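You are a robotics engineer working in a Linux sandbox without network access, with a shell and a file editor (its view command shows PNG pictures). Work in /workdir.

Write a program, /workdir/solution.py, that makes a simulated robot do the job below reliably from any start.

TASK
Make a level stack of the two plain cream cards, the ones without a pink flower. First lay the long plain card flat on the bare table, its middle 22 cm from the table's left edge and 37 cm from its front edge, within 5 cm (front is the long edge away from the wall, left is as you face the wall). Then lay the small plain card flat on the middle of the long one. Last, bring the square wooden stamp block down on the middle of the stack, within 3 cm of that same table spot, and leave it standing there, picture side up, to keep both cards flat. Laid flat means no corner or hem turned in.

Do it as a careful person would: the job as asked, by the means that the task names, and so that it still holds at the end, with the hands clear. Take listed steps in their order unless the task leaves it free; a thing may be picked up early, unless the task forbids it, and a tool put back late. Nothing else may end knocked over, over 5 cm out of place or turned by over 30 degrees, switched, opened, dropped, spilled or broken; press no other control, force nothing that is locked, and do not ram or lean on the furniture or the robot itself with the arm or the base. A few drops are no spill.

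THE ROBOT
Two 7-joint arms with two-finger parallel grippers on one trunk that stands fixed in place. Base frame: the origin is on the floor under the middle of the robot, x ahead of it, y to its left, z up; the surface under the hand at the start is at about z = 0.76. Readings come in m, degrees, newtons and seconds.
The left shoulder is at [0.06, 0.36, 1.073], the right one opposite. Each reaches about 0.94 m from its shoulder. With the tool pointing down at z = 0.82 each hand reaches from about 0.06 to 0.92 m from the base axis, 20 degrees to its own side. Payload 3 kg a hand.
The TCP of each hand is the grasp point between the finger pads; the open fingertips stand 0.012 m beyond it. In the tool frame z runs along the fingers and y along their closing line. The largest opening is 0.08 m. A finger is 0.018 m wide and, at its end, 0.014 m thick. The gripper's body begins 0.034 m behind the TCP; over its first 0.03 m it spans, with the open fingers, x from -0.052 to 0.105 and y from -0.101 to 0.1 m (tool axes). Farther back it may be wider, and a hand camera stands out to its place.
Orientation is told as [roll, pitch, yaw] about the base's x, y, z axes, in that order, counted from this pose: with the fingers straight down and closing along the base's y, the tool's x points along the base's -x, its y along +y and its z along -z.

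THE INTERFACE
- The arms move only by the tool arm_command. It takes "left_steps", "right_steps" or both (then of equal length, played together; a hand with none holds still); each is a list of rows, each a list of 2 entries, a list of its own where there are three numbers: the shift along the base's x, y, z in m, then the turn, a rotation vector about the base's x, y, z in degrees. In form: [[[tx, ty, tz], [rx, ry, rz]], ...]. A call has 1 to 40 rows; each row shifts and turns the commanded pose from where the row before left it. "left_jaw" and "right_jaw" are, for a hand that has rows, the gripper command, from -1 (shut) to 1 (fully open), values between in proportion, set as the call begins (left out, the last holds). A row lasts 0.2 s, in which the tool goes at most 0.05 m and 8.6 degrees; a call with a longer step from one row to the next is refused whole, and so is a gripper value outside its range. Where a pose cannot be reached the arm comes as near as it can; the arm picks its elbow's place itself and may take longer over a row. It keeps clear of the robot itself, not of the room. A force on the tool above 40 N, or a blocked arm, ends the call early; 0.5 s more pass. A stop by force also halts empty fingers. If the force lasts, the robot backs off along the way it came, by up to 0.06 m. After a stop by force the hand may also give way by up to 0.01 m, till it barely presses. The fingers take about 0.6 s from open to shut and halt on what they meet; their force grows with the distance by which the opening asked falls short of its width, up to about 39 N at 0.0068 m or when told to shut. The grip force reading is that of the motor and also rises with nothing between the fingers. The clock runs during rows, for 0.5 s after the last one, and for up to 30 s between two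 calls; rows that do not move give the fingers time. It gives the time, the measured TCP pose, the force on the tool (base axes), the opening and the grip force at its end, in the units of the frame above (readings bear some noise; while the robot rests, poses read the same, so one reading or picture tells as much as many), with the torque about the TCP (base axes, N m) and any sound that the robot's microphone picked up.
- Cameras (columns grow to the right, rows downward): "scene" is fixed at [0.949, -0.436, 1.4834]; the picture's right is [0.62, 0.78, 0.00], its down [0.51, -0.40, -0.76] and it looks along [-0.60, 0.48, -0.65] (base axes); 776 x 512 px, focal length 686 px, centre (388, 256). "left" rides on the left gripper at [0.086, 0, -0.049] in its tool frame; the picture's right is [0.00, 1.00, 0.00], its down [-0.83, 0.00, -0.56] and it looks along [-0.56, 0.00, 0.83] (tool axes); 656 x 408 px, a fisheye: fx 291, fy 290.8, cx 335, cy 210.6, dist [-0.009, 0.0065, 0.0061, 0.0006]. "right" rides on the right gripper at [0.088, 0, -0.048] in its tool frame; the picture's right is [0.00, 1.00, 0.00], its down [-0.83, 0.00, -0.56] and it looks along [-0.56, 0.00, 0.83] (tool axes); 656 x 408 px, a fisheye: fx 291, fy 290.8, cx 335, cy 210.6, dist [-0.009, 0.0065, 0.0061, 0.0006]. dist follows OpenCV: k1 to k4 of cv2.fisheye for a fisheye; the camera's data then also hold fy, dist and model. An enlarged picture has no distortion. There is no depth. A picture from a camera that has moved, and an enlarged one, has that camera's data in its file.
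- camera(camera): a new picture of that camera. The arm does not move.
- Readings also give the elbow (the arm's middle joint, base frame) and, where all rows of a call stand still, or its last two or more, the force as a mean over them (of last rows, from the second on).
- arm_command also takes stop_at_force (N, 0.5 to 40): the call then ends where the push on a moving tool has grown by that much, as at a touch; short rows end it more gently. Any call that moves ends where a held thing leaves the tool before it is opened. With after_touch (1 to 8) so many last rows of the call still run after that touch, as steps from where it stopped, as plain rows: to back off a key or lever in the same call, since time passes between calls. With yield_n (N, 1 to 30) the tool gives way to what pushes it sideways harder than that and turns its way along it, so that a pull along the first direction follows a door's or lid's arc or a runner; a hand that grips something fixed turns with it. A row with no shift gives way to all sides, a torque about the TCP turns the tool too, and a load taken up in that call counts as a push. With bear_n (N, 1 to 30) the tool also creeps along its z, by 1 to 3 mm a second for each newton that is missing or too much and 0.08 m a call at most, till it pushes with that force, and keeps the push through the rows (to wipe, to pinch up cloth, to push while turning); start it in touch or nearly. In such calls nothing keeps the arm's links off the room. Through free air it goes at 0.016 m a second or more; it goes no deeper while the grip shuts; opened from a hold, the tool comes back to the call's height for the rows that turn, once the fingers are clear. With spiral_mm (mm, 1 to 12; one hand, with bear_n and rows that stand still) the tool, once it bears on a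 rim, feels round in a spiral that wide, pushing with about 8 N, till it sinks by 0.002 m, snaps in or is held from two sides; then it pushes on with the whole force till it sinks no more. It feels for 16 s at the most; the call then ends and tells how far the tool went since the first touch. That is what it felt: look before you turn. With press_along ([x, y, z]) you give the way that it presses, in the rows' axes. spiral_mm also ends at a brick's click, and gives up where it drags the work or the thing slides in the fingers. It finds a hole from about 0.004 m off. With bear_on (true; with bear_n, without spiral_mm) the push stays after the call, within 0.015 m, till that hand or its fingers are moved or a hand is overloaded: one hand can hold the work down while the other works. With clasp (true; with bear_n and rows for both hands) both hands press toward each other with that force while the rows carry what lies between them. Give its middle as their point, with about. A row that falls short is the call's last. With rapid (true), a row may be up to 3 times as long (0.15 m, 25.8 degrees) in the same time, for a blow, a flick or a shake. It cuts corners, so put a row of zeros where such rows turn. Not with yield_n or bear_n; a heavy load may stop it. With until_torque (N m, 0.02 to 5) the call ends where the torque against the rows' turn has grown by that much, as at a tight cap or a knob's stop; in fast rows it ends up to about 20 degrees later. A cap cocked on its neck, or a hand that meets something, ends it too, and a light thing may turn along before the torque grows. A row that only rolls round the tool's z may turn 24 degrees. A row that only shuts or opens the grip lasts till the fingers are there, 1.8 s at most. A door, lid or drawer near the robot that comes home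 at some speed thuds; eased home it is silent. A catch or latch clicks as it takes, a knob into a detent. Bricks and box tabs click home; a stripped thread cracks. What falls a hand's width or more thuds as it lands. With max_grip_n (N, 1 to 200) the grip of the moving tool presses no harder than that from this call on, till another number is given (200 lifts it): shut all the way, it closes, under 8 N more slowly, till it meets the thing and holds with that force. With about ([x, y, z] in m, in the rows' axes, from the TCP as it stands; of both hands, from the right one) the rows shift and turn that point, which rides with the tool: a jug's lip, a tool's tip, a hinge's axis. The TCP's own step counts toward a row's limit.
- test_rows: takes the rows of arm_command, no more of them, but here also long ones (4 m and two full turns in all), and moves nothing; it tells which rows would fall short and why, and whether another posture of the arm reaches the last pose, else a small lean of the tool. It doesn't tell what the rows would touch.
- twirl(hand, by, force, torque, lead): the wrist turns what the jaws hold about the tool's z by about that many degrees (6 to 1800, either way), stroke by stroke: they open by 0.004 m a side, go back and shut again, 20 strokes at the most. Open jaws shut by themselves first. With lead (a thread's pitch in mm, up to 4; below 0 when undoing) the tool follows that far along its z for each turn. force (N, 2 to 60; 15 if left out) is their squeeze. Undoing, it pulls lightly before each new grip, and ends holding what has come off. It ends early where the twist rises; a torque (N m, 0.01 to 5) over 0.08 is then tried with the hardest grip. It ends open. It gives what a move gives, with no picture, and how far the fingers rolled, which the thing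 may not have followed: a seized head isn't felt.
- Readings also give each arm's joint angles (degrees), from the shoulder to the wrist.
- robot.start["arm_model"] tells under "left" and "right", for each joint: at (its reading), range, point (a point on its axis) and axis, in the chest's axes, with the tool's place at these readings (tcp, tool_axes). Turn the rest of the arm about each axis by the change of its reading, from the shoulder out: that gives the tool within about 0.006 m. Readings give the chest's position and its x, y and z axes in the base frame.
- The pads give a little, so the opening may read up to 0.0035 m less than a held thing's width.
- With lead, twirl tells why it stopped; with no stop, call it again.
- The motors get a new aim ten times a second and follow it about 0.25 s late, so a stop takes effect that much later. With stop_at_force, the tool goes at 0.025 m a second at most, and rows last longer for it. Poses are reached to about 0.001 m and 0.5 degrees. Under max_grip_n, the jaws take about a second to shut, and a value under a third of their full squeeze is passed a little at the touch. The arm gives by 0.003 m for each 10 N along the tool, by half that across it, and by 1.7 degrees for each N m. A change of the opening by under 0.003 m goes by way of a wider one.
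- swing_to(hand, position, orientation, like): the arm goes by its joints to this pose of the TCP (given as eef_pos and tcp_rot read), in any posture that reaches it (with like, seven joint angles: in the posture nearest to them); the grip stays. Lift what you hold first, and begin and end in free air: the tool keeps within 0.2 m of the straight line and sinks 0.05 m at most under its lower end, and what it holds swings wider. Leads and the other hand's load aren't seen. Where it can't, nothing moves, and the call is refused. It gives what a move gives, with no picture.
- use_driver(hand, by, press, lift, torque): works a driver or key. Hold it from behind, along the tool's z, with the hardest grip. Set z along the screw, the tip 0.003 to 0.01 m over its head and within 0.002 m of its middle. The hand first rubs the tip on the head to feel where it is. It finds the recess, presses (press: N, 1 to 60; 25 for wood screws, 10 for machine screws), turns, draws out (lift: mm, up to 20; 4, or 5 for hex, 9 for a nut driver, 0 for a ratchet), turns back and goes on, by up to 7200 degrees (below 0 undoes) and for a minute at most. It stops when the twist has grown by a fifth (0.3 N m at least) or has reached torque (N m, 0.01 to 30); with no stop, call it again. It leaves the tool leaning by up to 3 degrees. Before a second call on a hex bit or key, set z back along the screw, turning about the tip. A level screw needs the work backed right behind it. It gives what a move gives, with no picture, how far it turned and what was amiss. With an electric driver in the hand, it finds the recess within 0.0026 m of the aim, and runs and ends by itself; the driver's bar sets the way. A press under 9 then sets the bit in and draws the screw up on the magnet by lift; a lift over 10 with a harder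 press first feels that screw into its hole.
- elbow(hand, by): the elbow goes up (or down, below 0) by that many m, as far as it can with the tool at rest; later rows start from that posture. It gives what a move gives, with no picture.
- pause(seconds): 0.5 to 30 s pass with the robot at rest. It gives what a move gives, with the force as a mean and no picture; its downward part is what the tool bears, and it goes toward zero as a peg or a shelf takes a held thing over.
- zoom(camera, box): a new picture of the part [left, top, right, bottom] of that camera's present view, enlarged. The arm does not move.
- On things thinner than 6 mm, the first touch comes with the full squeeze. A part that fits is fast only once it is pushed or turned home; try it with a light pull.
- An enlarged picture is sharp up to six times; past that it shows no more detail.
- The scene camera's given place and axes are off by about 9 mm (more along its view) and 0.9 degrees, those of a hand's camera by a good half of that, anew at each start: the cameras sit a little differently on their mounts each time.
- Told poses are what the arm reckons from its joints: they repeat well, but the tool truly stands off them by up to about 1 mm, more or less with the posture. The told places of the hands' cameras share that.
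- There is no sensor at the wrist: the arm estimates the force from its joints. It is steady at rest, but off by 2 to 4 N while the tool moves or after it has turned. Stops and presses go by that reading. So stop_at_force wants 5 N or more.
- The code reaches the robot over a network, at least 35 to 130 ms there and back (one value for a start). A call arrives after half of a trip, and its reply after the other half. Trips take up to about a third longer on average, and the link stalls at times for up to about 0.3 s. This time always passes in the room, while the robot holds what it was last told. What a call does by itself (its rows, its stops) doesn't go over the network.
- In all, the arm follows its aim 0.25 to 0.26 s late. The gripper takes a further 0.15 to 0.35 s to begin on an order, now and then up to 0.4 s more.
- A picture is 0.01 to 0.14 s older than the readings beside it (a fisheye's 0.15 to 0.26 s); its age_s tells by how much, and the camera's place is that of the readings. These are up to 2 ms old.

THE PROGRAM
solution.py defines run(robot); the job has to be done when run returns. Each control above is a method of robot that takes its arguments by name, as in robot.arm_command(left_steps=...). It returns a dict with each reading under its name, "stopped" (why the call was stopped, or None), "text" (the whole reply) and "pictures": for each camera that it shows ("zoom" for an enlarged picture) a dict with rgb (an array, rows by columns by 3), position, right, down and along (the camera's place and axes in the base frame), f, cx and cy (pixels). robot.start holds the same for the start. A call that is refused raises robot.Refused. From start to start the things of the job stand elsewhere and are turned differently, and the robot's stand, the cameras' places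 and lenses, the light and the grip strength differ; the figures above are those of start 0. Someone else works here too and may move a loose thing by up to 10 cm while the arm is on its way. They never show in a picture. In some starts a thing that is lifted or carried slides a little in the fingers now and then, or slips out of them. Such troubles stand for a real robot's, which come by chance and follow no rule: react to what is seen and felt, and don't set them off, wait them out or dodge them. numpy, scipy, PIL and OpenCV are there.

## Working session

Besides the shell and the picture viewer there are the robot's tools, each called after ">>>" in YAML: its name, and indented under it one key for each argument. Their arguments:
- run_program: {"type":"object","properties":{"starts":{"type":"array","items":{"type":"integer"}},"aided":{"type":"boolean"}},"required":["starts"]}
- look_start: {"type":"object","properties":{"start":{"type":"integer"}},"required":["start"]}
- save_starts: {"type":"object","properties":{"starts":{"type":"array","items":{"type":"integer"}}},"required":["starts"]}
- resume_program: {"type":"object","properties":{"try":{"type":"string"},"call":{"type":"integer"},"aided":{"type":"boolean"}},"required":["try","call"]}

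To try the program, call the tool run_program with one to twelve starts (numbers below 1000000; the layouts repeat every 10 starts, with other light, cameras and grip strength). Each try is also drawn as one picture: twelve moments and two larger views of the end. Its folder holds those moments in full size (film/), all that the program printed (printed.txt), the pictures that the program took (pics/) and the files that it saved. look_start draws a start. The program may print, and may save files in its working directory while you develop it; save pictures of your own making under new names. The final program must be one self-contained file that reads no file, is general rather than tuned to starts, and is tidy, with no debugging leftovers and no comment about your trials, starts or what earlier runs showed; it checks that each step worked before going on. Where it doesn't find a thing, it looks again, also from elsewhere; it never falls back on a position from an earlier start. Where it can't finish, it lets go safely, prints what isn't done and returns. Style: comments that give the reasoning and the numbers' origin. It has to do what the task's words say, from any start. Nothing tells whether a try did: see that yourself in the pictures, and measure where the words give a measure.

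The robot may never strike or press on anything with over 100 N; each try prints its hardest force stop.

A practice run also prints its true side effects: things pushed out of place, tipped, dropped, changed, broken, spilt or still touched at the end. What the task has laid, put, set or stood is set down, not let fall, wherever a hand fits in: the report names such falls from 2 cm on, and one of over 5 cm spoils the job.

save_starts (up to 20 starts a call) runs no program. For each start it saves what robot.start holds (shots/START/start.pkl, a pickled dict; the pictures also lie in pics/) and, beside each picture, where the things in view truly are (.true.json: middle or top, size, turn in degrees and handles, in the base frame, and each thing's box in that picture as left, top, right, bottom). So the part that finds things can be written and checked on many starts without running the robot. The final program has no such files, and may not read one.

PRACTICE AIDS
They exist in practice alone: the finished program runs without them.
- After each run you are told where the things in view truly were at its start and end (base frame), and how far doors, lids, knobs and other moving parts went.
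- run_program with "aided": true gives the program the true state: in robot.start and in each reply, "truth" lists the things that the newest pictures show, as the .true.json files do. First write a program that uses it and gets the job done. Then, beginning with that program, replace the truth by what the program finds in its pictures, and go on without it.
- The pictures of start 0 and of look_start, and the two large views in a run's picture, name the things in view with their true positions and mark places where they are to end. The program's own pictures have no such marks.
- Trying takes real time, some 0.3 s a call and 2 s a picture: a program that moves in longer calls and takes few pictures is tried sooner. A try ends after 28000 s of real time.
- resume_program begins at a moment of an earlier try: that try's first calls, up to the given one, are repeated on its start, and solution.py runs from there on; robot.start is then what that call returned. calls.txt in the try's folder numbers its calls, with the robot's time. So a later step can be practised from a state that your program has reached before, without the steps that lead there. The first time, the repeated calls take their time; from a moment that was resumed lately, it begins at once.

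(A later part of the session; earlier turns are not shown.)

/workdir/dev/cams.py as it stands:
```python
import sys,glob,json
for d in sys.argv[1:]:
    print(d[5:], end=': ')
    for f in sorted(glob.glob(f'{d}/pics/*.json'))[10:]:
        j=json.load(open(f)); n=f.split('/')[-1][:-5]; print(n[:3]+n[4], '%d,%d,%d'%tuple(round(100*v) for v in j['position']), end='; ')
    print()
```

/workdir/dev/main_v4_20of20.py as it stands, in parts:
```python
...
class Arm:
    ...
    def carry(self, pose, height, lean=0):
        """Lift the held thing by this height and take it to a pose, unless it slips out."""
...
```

>>> run_program:
  starts: [140020,263341,305562,417783,529904,641125,753346,865567,977788,189009]

```text
start 140020: the program ran to its end; ended at 131 s after 72 calls; force stops 0; side effects: none; picture: runs/032_start140020/film.png
truly, at the start (base frame, m): blank card middle [0.37, 0.03, 0.76], its own corners [[0.261, 0.07, 0.76], [0.264, -0.018, 0.76], [0.479, -0.011, 0.76], [0.476, 0.078, 0.76]], 100% lying open; table left side top [0.58, 0.18, 0.76], turned -90.0 degrees; paper offcut middle [0.35, -0.13, 0.76], its own corners [[0.304, -0.094, 0.76], [0.297, -0.154, 0.76], [0.396, -0.166, 0.76], [0.403, -0.106, 0.76]], 100% lying open; rose rubber stamp middle [0.283, -0.388, 0.771], turned 108.0 degrees; porcelain palette middle [0.679, -0.266, 0.771], turned -55.0 degrees; cutting mat middle [0.701, -0.35, 0.761], turned -90.0 degrees; white lamp head middle [0.796, 0.034, 1.188], turned to -0.0 degrees (shut 0.0, open 35.0); stamped flower card middle [0.643, -0.422, 0.763], its own corners [[0.535, -0.378, 0.763], [0.536, -0.467, 0.763], [0.752, -0.465, 0.763], [0.751, -0.377, 0.763]], 100% lying open; water brush head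 middle [0.718, -0.471, 0.77], turned -178.0 degrees; green ink pad lid middle [0.762, 0.24, 0.774], turned -94.0 degrees; pink ink pad lid middle [0.762, 0.145, 0.774], turned -87.0 degrees; green ink pad middle [0.762, 0.24, 0.767], turned -94.0 degrees; pink ink pad middle [0.762, 0.145, 0.767], turned -87.0 degrees; blue ink pad lid middle [0.762, 0.335, 0.774], turned -88.0 degrees; water brush middle [0.721, -0.541, 0.77], turned -178.0 degrees; blue ink pad middle [0.762, 0.335, 0.767], turned -88.0 degrees
truly, at the end (base frame, m): blank card middle [0.582, 0.18, 0.76], its own corners [[0.474, 0.225, 0.76], [0.473, 0.136, 0.76], [0.689, 0.135, 0.76], [0.69, 0.223, 0.76]], 100% lying open; table left side top [0.58, 0.18, 0.76], turned -90.0 degrees; paper offcut middle [0.58, 0.181, 0.761], its own corners [[0.53, 0.212, 0.761], [0.53, 0.152, 0.761], [0.63, 0.151, 0.761], [0.63, 0.211, 0.761]], 100% lying open; rose rubber stamp middle [0.579, 0.183, 0.773], turned 90.0 degrees; stamped flower card middle [0.643, -0.422, 0.763], its own corners [[0.535, -0.378, 0.763], [0.536, -0.467, 0.763], [0.752, -0.465, 0.763], [0.751, -0.377, 0.763]], 100% lying open; water brush middle [0.721, -0.541, 0.77], turned -178.0 degrees; water brush head middle [0.718, -0.471, 0.77], turned -178.0 degrees
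truly, parts that move: white lamp head turns from 0 (shut) to 35 (open) degrees: -0 at the start, -0 to -0 on the way, -0 at the end
Done: both cards are stacked at the spot, and the stamp stands on them.

start 263341: the program ran to its end; ended at 115 s after 69 calls; force stops 0; side effects: none; picture: runs/032_start263341/film.png
truly, at the start (base frame, m): blank card middle [0.42, 0.08, 0.76], its own corners [[0.311, 0.12, 0.76], [0.314, 0.032, 0.76], [0.529, 0.04, 0.76], [0.526, 0.128, 0.76]], 100% lying open; table left side top [0.63, 0.23, 0.76], turned -90.0 degrees; paper offcut middle [0.4, -0.08, 0.76], its own corners [[0.354, -0.044, 0.76], [0.347, -0.104, 0.76], [0.446, -0.116, 0.76], [0.453, -0.056, 0.76]], 100% lying open; rose rubber stamp middle [0.351, -0.195, 0.771], turned 66.0 degrees; white lamp head middle [0.846, 0.084, 1.188], turned to -0.0 degrees (shut 0.0, open 35.0)
truly, at the end (base frame, m): blank card middle [0.629, 0.231, 0.76], its own corners [[0.52, 0.275, 0.76], [0.521, 0.186, 0.76], [0.737, 0.187, 0.76], [0.736, 0.276, 0.76]], 100% lying open; table left side top [0.63, 0.23, 0.76], turned -90.0 degrees; paper offcut middle [0.627, 0.232, 0.761], its own corners [[0.577, 0.262, 0.761], [0.578, 0.202, 0.761], [0.678, 0.202, 0.761], [0.677, 0.262, 0.761]], 100% lying open; rose rubber stamp middle [0.627, 0.232, 0.773], turned 91.0 degrees
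truly, parts that move: white lamp head turns from 0 (shut) to 35 (open) degrees: -0 at the start, -0 to -0 on the way, -0 at the end
Done: both cards are stacked at the spot, and the stamp stands on them.

start 305562: the program ran to its end; ended at 131 s after 71 calls; force stops 0; side effects: none; picture: runs/032_start305562/film.png
truly, at the start (base frame, m): blank card middle [0.37, -0.02, 0.76], its own corners [[0.261, 0.02, 0.76], [0.264, -0.068, 0.76], [0.479, -0.061, 0.76], [0.476, 0.028, 0.76]], 100% lying open; table left side top [0.58, 0.13, 0.76], turned -90.0 degrees; paper offcut middle [0.35, -0.18, 0.76], its own corners [[0.304, -0.144, 0.76], [0.297, -0.204, 0.76], [0.396, -0.216, 0.76], [0.403, -0.156, 0.76]], 100% lying open; rose rubber stamp middle [0.355, -0.335, 0.771], turned 117.0 degrees; porcelain palette middle [0.679, -0.316, 0.771], turned -55.0 degrees; green ink pad lid middle [0.762, 0.19, 0.774], turned -94.0 degrees; blue ink pad lid middle [0.762, 0.285, 0.774], turned -88.0 degrees; green ink pad middle [0.762, 0.19, 0.767], turned -94.0 degrees; blue ink pad middle [0.762, 0.285, 0.767], turned -88.0 degrees; cutting mat middle [0.701, -0.4, 0.761], turned -90.0 degrees; stamped flower card middle [0.643, -0.472, 0.763], its own corners [[0.535, -0.428, 0.763], [0.536, -0.517, 0.763], [0.752, -0.515, 0.763], [0.751, -0.427, 0.763]], 100% lying open; pink ink pad lid middle [0.762, 0.095, 0.774], turned -87.0 degrees; pink ink pad middle [0.762, 0.095, 0.767], turned -87.0 degrees; yellow ink cap middle [0.925, 0.246, 0.822], turned -98.0 degrees; orange ink cap middle [0.925, 0.212, 0.822], turned -85.0 degrees; red ink cap middle [0.925, 0.28, 0.822], turned -84.0 degrees
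truly, at the end (base frame, m): blank card middle [0.581, 0.128, 0.76], its own corners [[0.474, 0.173, 0.76], [0.473, 0.084, 0.76], [0.689, 0.083, 0.76], [0.69, 0.172, 0.76]], 100% lying open; table left side top [0.58, 0.13, 0.76], turned -90.0 degrees; paper offcut middle [0.582, 0.127, 0.761], its own corners [[0.531, 0.157, 0.761], [0.532, 0.097, 0.761], [0.632, 0.097, 0.761], [0.631, 0.157, 0.761]], 100% lying open; rose rubber stamp middle [0.581, 0.127, 0.773], turned 90.0 degrees; stamped flower card middle [0.643, -0.472, 0.763], its own corners [[0.535, -0.428, 0.763], [0.536, -0.517, 0.763], [0.752, -0.515, 0.763], [0.751, -0.427, 0.763]], 100% lying open; water brush middle [0.721, -0.591, 0.77], turned -178.0 degrees; water brush head middle [0.718, -0.521, 0.77], turned -178.0 degrees; cutting mat middle [0.701, -0.4, 0.761], turned -90.0 degrees
Done: both cards are stacked at the spot, and the stamp stands on them.

start 417783: the program ran to its end; ended at 144 s after 79 calls; force stops 0; side effects: none; picture: runs/032_start417783/film.png
truly, at the start (base frame, m): blank card middle [0.37, -0.07, 0.76], its own corners [[0.261, -0.03, 0.76], [0.264, -0.118, 0.76], [0.479, -0.111, 0.76], [0.476, -0.022, 0.76]], 100% lying open; table left side top [0.58, 0.08, 0.76], turned -90.0 degrees; paper offcut middle [0.35, -0.23, 0.76], its own corners [[0.304, -0.194, 0.76], [0.297, -0.254, 0.76], [0.396, -0.266, 0.76], [0.403, -0.206, 0.76]], 100% lying open; rose rubber stamp middle [0.359, -0.367, 0.771], turned -149.0 degrees; porcelain palette middle [0.679, -0.366, 0.771], turned -55.0 degrees; green ink pad lid middle [0.762, 0.14, 0.774], turned -94.0 degrees; green ink pad middle [0.762, 0.14, 0.767], turned -94.0 degrees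; pink ink pad lid middle [0.762, 0.045, 0.774], turned -87.0 degrees; blue ink pad lid middle [0.762, 0.235, 0.774], turned -88.0 degrees; cutting mat middle [0.701, -0.45, 0.761], turned -90.0 degrees; stamped flower card middle [0.643, -0.522, 0.763], its own corners [[0.535, -0.478, 0.763], [0.536, -0.567, 0.763], [0.752, -0.565, 0.763], [0.751, -0.477, 0.763]], 100% lying open; pink ink pad middle [0.762, 0.045, 0.767], turned -87.0 degrees; blue ink pad middle [0.762, 0.235, 0.767], turned -88.0 degrees; purple ink cap middle [0.925, 0.128, 0.822], turned -88.0 degrees; water brush head middle [0.718, -0.571, 0.77], turned -178.0 degrees; orange ink cap middle [0.925, 0.162, 0.822], turned -85.0 degrees
truly, at the end (base frame, m): blank card middle [0.581, 0.08, 0.76], its own corners [[0.473, 0.124, 0.76], [0.473, 0.036, 0.76], [0.689, 0.035, 0.76], [0.689, 0.123, 0.76]], 100% lying open; table left side top [0.58, 0.08, 0.76], turned -90.0 degrees; paper offcut middle [0.581, 0.08, 0.761], its own corners [[0.531, 0.11, 0.761], [0.531, 0.05, 0.761], [0.631, 0.051, 0.761], [0.63, 0.111, 0.761]], 100% lying open; rose rubber stamp middle [0.581, 0.082, 0.773], turned -89.0 degrees; stamped flower card middle [0.643, -0.522, 0.763], its own corners [[0.535, -0.478, 0.763], [0.536, -0.567, 0.763], [0.752, -0.565, 0.763], [0.751, -0.477, 0.763]], 100% lying open; water brush head middle [0.718, -0.571, 0.77], turned -178.0 degrees; water brush middle [0.721, -0.641, 0.77], turned -178.0 degrees; cutting mat middle [0.701, -0.45, 0.761], turned -90.0 degrees; porcelain palette middle [0.679, -0.366, 0.771], turned -55.0 degrees
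truly, parts that move: water brush tuft turns from 0 (shut) to 65 (open) degrees: 0 at the start, 0 to 0 on the way, 0 at the end
Done: both cards are stacked at the spot, and the stamp stands on them.

start 529904: the program ran to its end; ended at 135 s after 72 calls; force stops 0; side effects: none; picture: runs/032_start529904/film.png
truly, at the start (base frame, m): blank card middle [0.37, 0.03, 0.76], its own corners [[0.261, 0.07, 0.76], [0.264, -0.018, 0.76], [0.479, -0.01, 0.76], [0.476, 0.078, 0.76]], 100% lying open; table left side top [0.58, 0.18, 0.76], turned -90.0 degrees; paper offcut middle [0.35, -0.13, 0.76], its own corners [[0.304, -0.094, 0.76], [0.297, -0.154, 0.76], [0.396, -0.166, 0.76], [0.403, -0.106, 0.76]], 100% lying open; rose rubber stamp middle [0.423, -0.442, 0.771], turned -9.0 degrees; porcelain palette middle [0.679, -0.265, 0.771], turned -55.0 degrees; cutting mat middle [0.701, -0.35, 0.761], turned -90.0 degrees; white lamp head middle [0.796, 0.034, 1.188], turned to -0.0 degrees (shut 0.0, open 35.0); stamped flower card middle [0.643, -0.421, 0.763], its own corners [[0.535, -0.378, 0.763], [0.536, -0.467, 0.763], [0.752, -0.465, 0.763], [0.751, -0.376, 0.763]], 100% lying open; blue ink pad lid middle [0.762, 0.335, 0.774], turned -88.0 degrees; green ink pad lid middle [0.762, 0.24, 0.774], turned -94.0 degrees; blue ink pad middle [0.762, 0.335, 0.767], turned -88.0 degrees; green ink pad middle [0.762, 0.24, 0.767], turned -94.0 degrees; pink ink pad lid middle [0.762, 0.145, 0.774], turned -87.0 degrees; water brush head middle [0.719, -0.471, 0.77], turned -178.0 degrees; pink ink pad middle [0.762, 0.145, 0.767], turned -87.0 degrees; yellow ink cap middle [0.925, 0.296, 0.822], turned -98.0 degrees
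truly, at the end (base frame, m): blank card middle [0.582, 0.177, 0.76], its own corners [[0.474, 0.222, 0.76], [0.474, 0.133, 0.76], [0.69, 0.132, 0.76], [0.69, 0.221, 0.76]], 100% lying open; table left side top [0.58, 0.18, 0.76], turned -90.0 degrees; paper offcut middle [0.582, 0.176, 0.761], its own corners [[0.532, 0.206, 0.761], [0.532, 0.146, 0.761], [0.632, 0.146, 0.761], [0.632, 0.206, 0.761]], 100% lying open; rose rubber stamp middle [0.583, 0.176, 0.773], turned 1.0 degrees; stamped flower card middle [0.643, -0.421, 0.763], its own corners [[0.535, -0.378, 0.763], [0.536, -0.467, 0.763], [0.752, -0.465, 0.763], [0.751, -0.376, 0.763]], 100% lying open; water brush middle [0.721, -0.541, 0.77], turned -178.0 degrees; water brush head middle [0.719, -0.471, 0.77], turned -178.0 degrees
truly, parts that move: white lamp head turns from 0 (shut) to 35 (open) degrees: -0 at the start, -0 to -0 on the way, -0 at the end
Done: both cards are stacked at the spot, and the stamp stands on them.

start 641125: the program ran to its end; ended at 144 s after 79 calls; force stops 0; side effects: none; picture: runs/032_start641125/film.png
truly, at the start (base frame, m): blank card middle [0.42, 0.08, 0.76], its own corners [[0.311, 0.12, 0.76], [0.314, 0.032, 0.76], [0.529, 0.039, 0.76], [0.526, 0.128, 0.76]], 100% lying open; table left side top [0.63, 0.23, 0.76], turned -90.0 degrees; paper offcut middle [0.4, -0.08, 0.76], its own corners [[0.354, -0.044, 0.76], [0.347, -0.104, 0.76], [0.446, -0.116, 0.76], [0.453, -0.056, 0.76]], 100% lying open; rose rubber stamp middle [0.287, -0.27, 0.771], turned 0.0 degrees; porcelain palette middle [0.729, -0.216, 0.771], turned -55.0 degrees; cutting mat middle [0.751, -0.3, 0.761], turned -90.0 degrees; stamped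 flower card middle [0.693, -0.372, 0.763], its own corners [[0.585, -0.328, 0.763], [0.586, -0.417, 0.763], [0.802, -0.415, 0.763], [0.801, -0.327, 0.763]], 100% lying open; water brush head middle [0.768, -0.421, 0.77], turned -178.0 degrees; water brush middle [0.771, -0.491, 0.77], turned -178.0 degrees; white lamp head middle [0.846, 0.084, 1.188], turned to -0.0 degrees (shut 0.0, open 35.0); green ink pad lid middle [0.812, 0.29, 0.774], turned -94.0 degrees
truly, at the end (base frame, m): blank card middle [0.632, 0.233, 0.76], its own corners [[0.524, 0.278, 0.76], [0.524, 0.189, 0.76], [0.74, 0.189, 0.76], [0.74, 0.277, 0.76]], 100% lying open; table left side top [0.63, 0.23, 0.76], turned -90.0 degrees; paper offcut middle [0.632, 0.232, 0.761], its own corners [[0.583, 0.263, 0.761], [0.582, 0.203, 0.761], [0.682, 0.202, 0.761], [0.683, 0.262, 0.761]], 100% lying open; rose rubber stamp middle [0.632, 0.23, 0.773], turned 0.0 degrees
truly, parts that move: white lamp head turns from 0 (shut) to 35 (open) degrees: -0 at the start, -0 to -0 on the way, -0 at the end
Done: both cards are stacked at the spot, and the stamp stands on them.

start 753346: the program ran to its end; ended at 132 s after 72 calls; force stops 0; side effects: none; picture: runs/032_start753346/film.png
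truly, at the start (base frame, m): blank card middle [0.42, -0.02, 0.76], its own corners [[0.311, 0.02, 0.76], [0.314, -0.068, 0.76], [0.529, -0.061, 0.76], [0.526, 0.028, 0.76]], 100% lying open; table left side top [0.63, 0.13, 0.76], turned -90.0 degrees; paper offcut middle [0.4, -0.18, 0.76], its own corners [[0.354, -0.144, 0.76], [0.347, -0.204, 0.76], [0.446, -0.216, 0.76], [0.453, -0.156, 0.76]], 100% lying open; rose rubber stamp middle [0.293, -0.375, 0.771], turned -132.0 degrees; porcelain palette middle [0.729, -0.316, 0.771], turned -55.0 degrees; stamped flower card middle [0.693, -0.472, 0.763], its own corners [[0.585, -0.428, 0.763], [0.586, -0.517, 0.763], [0.802, -0.515, 0.763], [0.801, -0.427, 0.763]], 100% lying open; cutting mat middle [0.751, -0.4, 0.761], turned -90.0 degrees; water brush head middle [0.768, -0.521, 0.77], turned -178.0 degrees; water brush middle [0.771, -0.591, 0.77], turned -178.0 degrees; white lamp head middle [0.846, -0.016, 1.188], turned to -0.0 degrees (shut 0.0, open 35.0)
truly, at the end (base frame, m): blank card middle [0.629, 0.127, 0.76], its own corners [[0.521, 0.172, 0.76], [0.52, 0.084, 0.76], [0.736, 0.082, 0.76], [0.737, 0.171, 0.76]], 100% lying open; table left side top [0.63, 0.13, 0.76], turned -90.0 degrees; paper offcut middle [0.628, 0.129, 0.761], its own corners [[0.578, 0.159, 0.761], [0.578, 0.099, 0.761], [0.678, 0.099, 0.761], [0.678, 0.159, 0.761]], 100% lying open; rose rubber stamp middle [0.629, 0.13, 0.773], turned -88.0 degrees; stamped flower card middle [0.693, -0.472, 0.763], its own corners [[0.585, -0.428, 0.763], [0.586, -0.517, 0.763], [0.802, -0.515, 0.763], [0.801, -0.427, 0.763]], 100% lying open
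truly, parts that move: white lamp head turns from 0 (shut) to 35 (open) degrees: -0 at the start, -0 to -0 on the way, -0 at the end
Done: both cards are stacked at the spot, and the stamp stands on them.

start 865567: the program ran to its end; ended at 134 s after 72 calls; force stops 0; side effects: none; picture: runs/032_start865567/film.png
truly, at the start (base frame, m): blank card middle [0.37, 0.03, 0.76], its own corners [[0.261, 0.07, 0.76], [0.264, -0.018, 0.76], [0.479, -0.011, 0.76], [0.476, 0.078, 0.76]], 100% lying open; table left side top [0.58, 0.18, 0.76], turned -90.0 degrees; paper offcut middle [0.35, -0.13, 0.76], its own corners [[0.304, -0.094, 0.76], [0.297, -0.154, 0.76], [0.396, -0.166, 0.76], [0.403, -0.106, 0.76]], 100% lying open; rose rubber stamp middle [0.339, -0.44, 0.771], turned 38.0 degrees; porcelain palette middle [0.679, -0.266, 0.771], turned -55.0 degrees; cutting mat middle [0.701, -0.35, 0.761], turned -90.0 degrees; white lamp head middle [0.796, 0.034, 1.188], turned to -0.0 degrees (shut 0.0, open 35.0); stamped flower card middle [0.643, -0.422, 0.763], its own corners [[0.535, -0.378, 0.763], [0.536, -0.467, 0.763], [0.752, -0.465, 0.763], [0.751, -0.377, 0.763]], 100% lying open; blue ink pad lid middle [0.762, 0.335, 0.774], turned -88.0 degrees; green ink pad lid middle [0.762, 0.24, 0.774], turned -94.0 degrees; blue ink pad middle [0.762, 0.335, 0.767], turned -88.0 degrees; green ink pad middle [0.762, 0.24, 0.767], turned -94.0 degrees; pink ink pad lid middle [0.762, 0.145, 0.774], turned -87.0 degrees; pink ink pad middle [0.762, 0.145, 0.767], turned -87.0 degrees; water brush head middle [0.718, -0.471, 0.77], turned -178.0 degrees; yellow ink cap middle [0.925, 0.296, 0.822], turned -98.0 degrees
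truly, at the end (base frame, m): blank card middle [0.582, 0.177, 0.76], its own corners [[0.474, 0.222, 0.76], [0.473, 0.133, 0.76], [0.689, 0.132, 0.76], [0.69, 0.221, 0.76]], 100% lying open; table left side top [0.58, 0.18, 0.76], turned -90.0 degrees; paper offcut middle [0.582, 0.179, 0.761], its own corners [[0.532, 0.21, 0.761], [0.532, 0.15, 0.761], [0.632, 0.149, 0.761], [0.632, 0.209, 0.761]], 100% lying open; rose rubber stamp middle [0.581, 0.18, 0.773], turned 90.0 degrees; stamped flower card middle [0.643, -0.422, 0.763], its own corners [[0.535, -0.378, 0.763], [0.536, -0.467, 0.763], [0.752, -0.465, 0.763], [0.751, -0.377, 0.763]], 100% lying open; water brush middle [0.721, -0.541, 0.77], turned -178.0 degrees; water brush head middle [0.718, -0.471, 0.77], turned -178.0 degrees
truly, parts that move: white lamp head turns from 0 (shut) to 35 (open) degrees: -0 at the start, -0 to -0 on the way, -0 at the end
Done: both cards are stacked at the spot, and the stamp stands on them.

start 977788: the program ran to its end; ended at 100 s after 57 calls; force stops 0; side effects: none; picture: runs/032_start977788/film.png
truly, at the start (base frame, m): blank card middle [0.37, 0.13, 0.76], its own corners [[0.261, 0.17, 0.76], [0.264, 0.082, 0.76], [0.479, 0.09, 0.76], [0.476, 0.178, 0.76]], 100% lying open; table left side top [0.58, 0.28, 0.76], turned -90.0 degrees; paper offcut middle [0.35, -0.03, 0.76], its own corners [[0.304, 0.006, 0.76], [0.297, -0.054, 0.76], [0.396, -0.066, 0.76], [0.403, -0.006, 0.76]], 100% lying open; rose rubber stamp middle [0.232, -0.219, 0.771], turned -10.0 degrees; white lamp head middle [0.796, 0.134, 1.188], turned to -0.0 degrees (shut 0.0, open 35.0); porcelain palette middle [0.679, -0.165, 0.771],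 turned -55.0 degrees; cutting mat middle [0.701, -0.25, 0.761], turned -90.0 degrees; pink ink pad lid middle [0.762, 0.245, 0.774], turned -87.0 degrees; green ink pad lid middle [0.762, 0.34, 0.774], turned -94.0 degrees; stamped flower card middle [0.643, -0.321, 0.763], its own corners [[0.535, -0.278, 0.763], [0.536, -0.367, 0.763], [0.752, -0.365, 0.763], [0.751, -0.276, 0.763]], 100% lying open; pink ink pad middle [0.762, 0.245, 0.767], turned -87.0 degrees; green ink pad middle [0.762, 0.34, 0.767], turned -94.0 degrees; blue ink pad lid middle [0.762, 0.435, 0.774], turned -88.0 degrees; blue ink pad middle [0.762, 0.435, 0.767], turned -88.0 degrees
truly, at the end (base frame, m): blank card middle [0.582, 0.278, 0.76], its own corners [[0.474, 0.323, 0.76], [0.474, 0.234, 0.76], [0.69, 0.234, 0.76], [0.69, 0.323, 0.76]], 100% lying open; table left side top [0.58, 0.28, 0.76], turned -90.0 degrees; paper offcut middle [0.582, 0.279, 0.761], its own corners [[0.532, 0.309, 0.761], [0.532, 0.249, 0.761], [0.632, 0.25, 0.761], [0.631, 0.31, 0.761]], 100% lying open; rose rubber stamp middle [0.577, 0.279, 0.773], turned 1.0 degrees; water brush middle [0.721, -0.441, 0.77], turned -178.0 degrees; stamped flower card middle [0.643, -0.321, 0.763], its own corners [[0.535, -0.278, 0.763], [0.536, -0.367, 0.763], [0.752, -0.365, 0.763], [0.751, -0.276, 0.763]], 100% lying open
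truly, parts that move: white lamp head turns from 0 (shut) to 35 (open) degrees: -0 at the start, -0 to -0 on the way, -0 at the end
Done: both cards are stacked at the spot, and the stamp stands on them.

start 189009: the program ran to its end; ended at 98 s after 56 calls; force stops 0; side effects: none; picture: runs/032_start189009/film.png
truly, at the start (base frame, m): blank card middle [0.37, 0.03, 0.76], its own corners [[0.261, 0.07, 0.76], [0.264, -0.018, 0.76], [0.479, -0.011, 0.76], [0.476, 0.078, 0.76]], 100% lying open; table left side top [0.58, 0.18, 0.76], turned -90.0 degrees; paper offcut middle [0.35, -0.13, 0.76], its own corners [[0.304, -0.094, 0.76], [0.297, -0.154, 0.76], [0.396, -0.166, 0.76], [0.403, -0.106, 0.76]], 100% lying open; rose rubber stamp middle [0.389, -0.207, 0.771], turned -15.0 degrees; porcelain palette middle [0.679, -0.266, 0.771], turned -55.0 degrees; cutting mat middle [0.701, -0.35, 0.761], turned -90.0 degrees; stamped flower card middle [0.643, -0.422, 0.763], its own corners [[0.535, -0.378, 0.763], [0.536, -0.467, 0.763], [0.752, -0.465, 0.763], [0.751, -0.377, 0.763]], 100% lying open; water brush head middle [0.718, -0.471, 0.77], turned -178.0 degrees; blue ink pad lid middle [0.762, 0.335, 0.774], turned -88.0 degrees; blue ink pad middle [0.762, 0.335, 0.767], turned -88.0 degrees; green ink pad lid middle [0.762, 0.24, 0.774], turned -94.0 degrees; green ink pad middle [0.762, 0.24, 0.767], turned -94.0 degrees; white lamp head middle [0.796, 0.034, 1.188], turned to -0.0 degrees (shut 0.0, open 35.0); water brush middle [0.721, -0.541, 0.77], turned -178.0 degrees; pink ink pad lid middle [0.762, 0.145, 0.774], turned -87.0 degrees; pink ink pad middle [0.762, 0.145, 0.767], turned -87.0 degrees
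truly, at the end (base frame, m): blank card middle [0.582, 0.18, 0.76], its own corners [[0.474, 0.224, 0.76], [0.474, 0.136, 0.76], [0.69, 0.136, 0.76], [0.69, 0.224, 0.76]], 100% lying open; table left side top [0.58, 0.18, 0.76], turned -90.0 degrees; paper offcut middle [0.583, 0.181, 0.761], its own corners [[0.533, 0.212, 0.761], [0.533, 0.152, 0.761], [0.633, 0.151, 0.761], [0.633, 0.211, 0.761]], 100% lying open; rose rubber stamp middle [0.583, 0.18, 0.773], turned 0.0 degrees; stamped flower card middle [0.643, -0.422, 0.763], its own corners [[0.535, -0.378, 0.763], [0.536, -0.467, 0.763], [0.752, -0.465, 0.763], [0.751, -0.377, 0.763]], 100% lying open; water brush middle [0.721, -0.541, 0.77], turned -178.0 degrees; water brush head middle [0.718, -0.471, 0.77], turned -178.0 degrees
truly, parts that move: white lamp head turns from 0 (shut) to 35 (open) degrees: -0 at the start, -0 to -0 on the way, -0 at the end
Done: both cards are stacked at the spot, and the stamp stands on them.
```

```bash
cd /workdir; python dev/cams.py runs/032_start{263341,305562,417783,641125,977788}; python - <<'E'
import glob
from PIL import Image, ImageDraw
ds=sorted(glob.glob('runs/028_*'))+sorted(glob.glob('runs/032_*'))
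M=Image.new('RGB',(7*210,3*280))
for k,d in enumerate(ds):
    f=sorted(glob.glob(d+'/pics/*_left.png'))[-1]
    im=Image.open(f).convert('RGB').crop((215,30,455,350)).resize((210,280),Image.LANCZOS)
    ImageDraw.Draw(im).text((3,3),d[9:],fill=(255,0,0))
    M.paste(im,((k%7)*210,(k//7)*280))
M.save('/tmp/ends.png')
E
cmp solution.py runs/032_start189009/solution.py && echo final-is-tested; grep -n -E "open\(|pickle|truth|TODO|debug" solution.py
```

```text
032_start263341: 020l 31,8,93; 025l 34,8,82; 031l 57,23,96; 034l 29,-7,93; 039l 32,-7,82; 050l 57,23,96; 052l 27,-16,93; 055l 27,-16,86; 066l 57,23,96; 069l 52,19,93; 071l 52,19,86; 083l 56,23,96; 
032_start305562: 020l 26,-2,93; 025l 29,-2,82; 031l 52,13,96; 034l 24,-17,93; 039l 27,-17,82; 051l 52,13,96; 055r 29,-37,95; 057r 29,-37,88; 068r 34,-21,95; 072l 30,-29,93; 075l 30,-29,86; 088l 52,13,96; 
032_start417783: 021l 26,-7,93; 026l 29,-7,82; 032l 52,8,96; 035l 24,-22,93; 040l 26,-22,82; 051l 52,8,95; 055r 30,-40,95; 057r 29,-40,88; 061r 30,-40,95; 063r 31,-41,95; 066r 31,-40,88; 079r 35,-21,96; 083l 33,-21,93; 086l 33,-21,86; 098l 52,8,96; 
032_start641125: 020l 31,8,93; 025l 33,8,82; 031l 57,23,96; 034l 29,-6,93; 039l 31,-7,82; 050l 57,23,96; 053l 20,-27,93; 055l 20,-27,86; 058l 22,-27,96; 062r 27,-32,96; 064r 27,-32,89; 077r 36,-21,96; 081l 34,-21,93; 084l 34,-21,86; 096l 57,23,96; 
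032_start977788: 021l 26,13,93; 026l 28,13,82; 032l 52,28,96; 035l 25,0,93; 040l 26,-2,82; 051l 52,28,96; 054l 15,-20,93; 056l 15,-20,86; 070l 52,28,96; 
final-is-tested
```

View /tmp/ends.png

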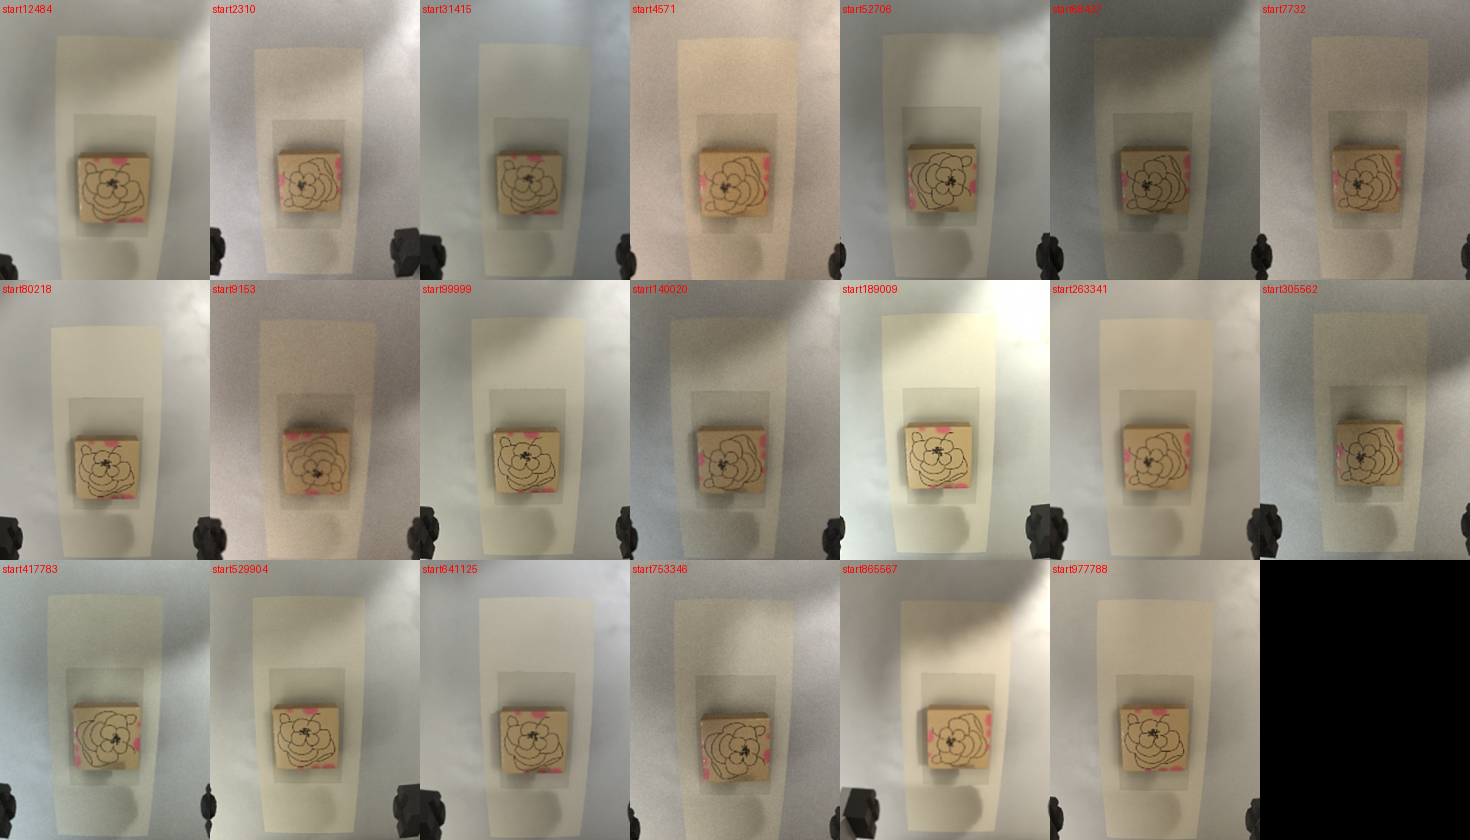

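```bash
cd /workdir && python - <<'E'
import glob
# A stamp move = the arm calls between two pictures that include a grip; a completed one has a slow set-down (> 3 s) after the carry.
for d in sorted(glob.glob('runs/02[678]_*')+glob.glob('runs/032_*')):
    L=[l.split() for l in open(d+'/calls.txt')]
    t=[0]+[float(l[1]) for l in L]; segs=[]; cur=[]
    for i,l in enumerate(L):
        if l[-1]=='camera':
            if len(cur)>=8: segs.append(cur)
            cur=[]
        else: cur.append(round(t[i+1]-t[i],1))
    print(d[9:], [(len(s), s[5] if len(s)>5 else None) for s in segs])
E
```

```text
start100 [(8, 1.6), (9, 6.8), (9, 6.6)]
start101 [(8, 1.8), (9, 6.6)]
start102 [(8, 1.7), (9, 6.8), (9, 6.5)]
start103 [(8, 1.6), (9, 6.7), (9, 6.4)]
start104 [(8, 1.7), (9, 6.8), (9, 6.3)]
start105 [(8, 1.8), (9, 6.6)]
start106 [(8, 1.8), (9, 6.8), (9, 6.6)]
start107 [(8, 1.8), (9, 6.6), (9, 6.7)]
start108 [(8, 1.8), (9, 6.6)]
start109 [(8, 1.9), (8, 2.0), (8, 2.3), (9, 6.5)]
start12484 [(8, 1.8), (9, 6.8), (9, 6.5)]
start2310 [(8, 1.7), (9, 6.7), (9, 6.3)]
start31415 [(8, 1.7), (9, 6.6)]
start4571 [(8, 1.6), (9, 6.4)]
start52706 [(8, 2.0), (9, 6.9), (8, 2.0), (9, 6.5)]
start68437 [(8, 1.8), (9, 6.9), (9, 6.5)]
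start7732 [(8, 1.8), (9, 6.7), (9, 6.8)]
start80218 [(8, 1.8), (8, 2.3), (9, 6.5)]
start9153 [(8, 1.7), (9, 6.8), (10, 3.4), (8, 2.0), (9, 6.8), (8, 2.1), (10, 3.4), (9, 6.6)]
start99999 [(8, 1.7), (8, 2.0), (8, 2.0), (9, 6.6)]
start140020 [(8, 1.8), (9, 6.5), (9, 6.3)]
start189009 [(8, 1.8), (9, 6.7)]
start263341 [(8, 1.8), (8, 2.1), (9, 6.6)]
start305562 [(8, 1.6), (8, 2.3), (9, 6.6)]
start417783 [(8, 1.8), (9, 6.7), (9, 6.7)]
start529904 [(8, 1.8), (9, 6.6), (9, 6.7)]
start641125 [(8, 1.8), (9, 6.8), (9, 6.3)]
start753346 [(8, 1.8), (9, 6.8), (9, 6.9)]
start865567 [(8, 1.9), (9, 6.9), (9, 6.4)]
start977788 [(8, 1.8), (10, 3.9)]
```

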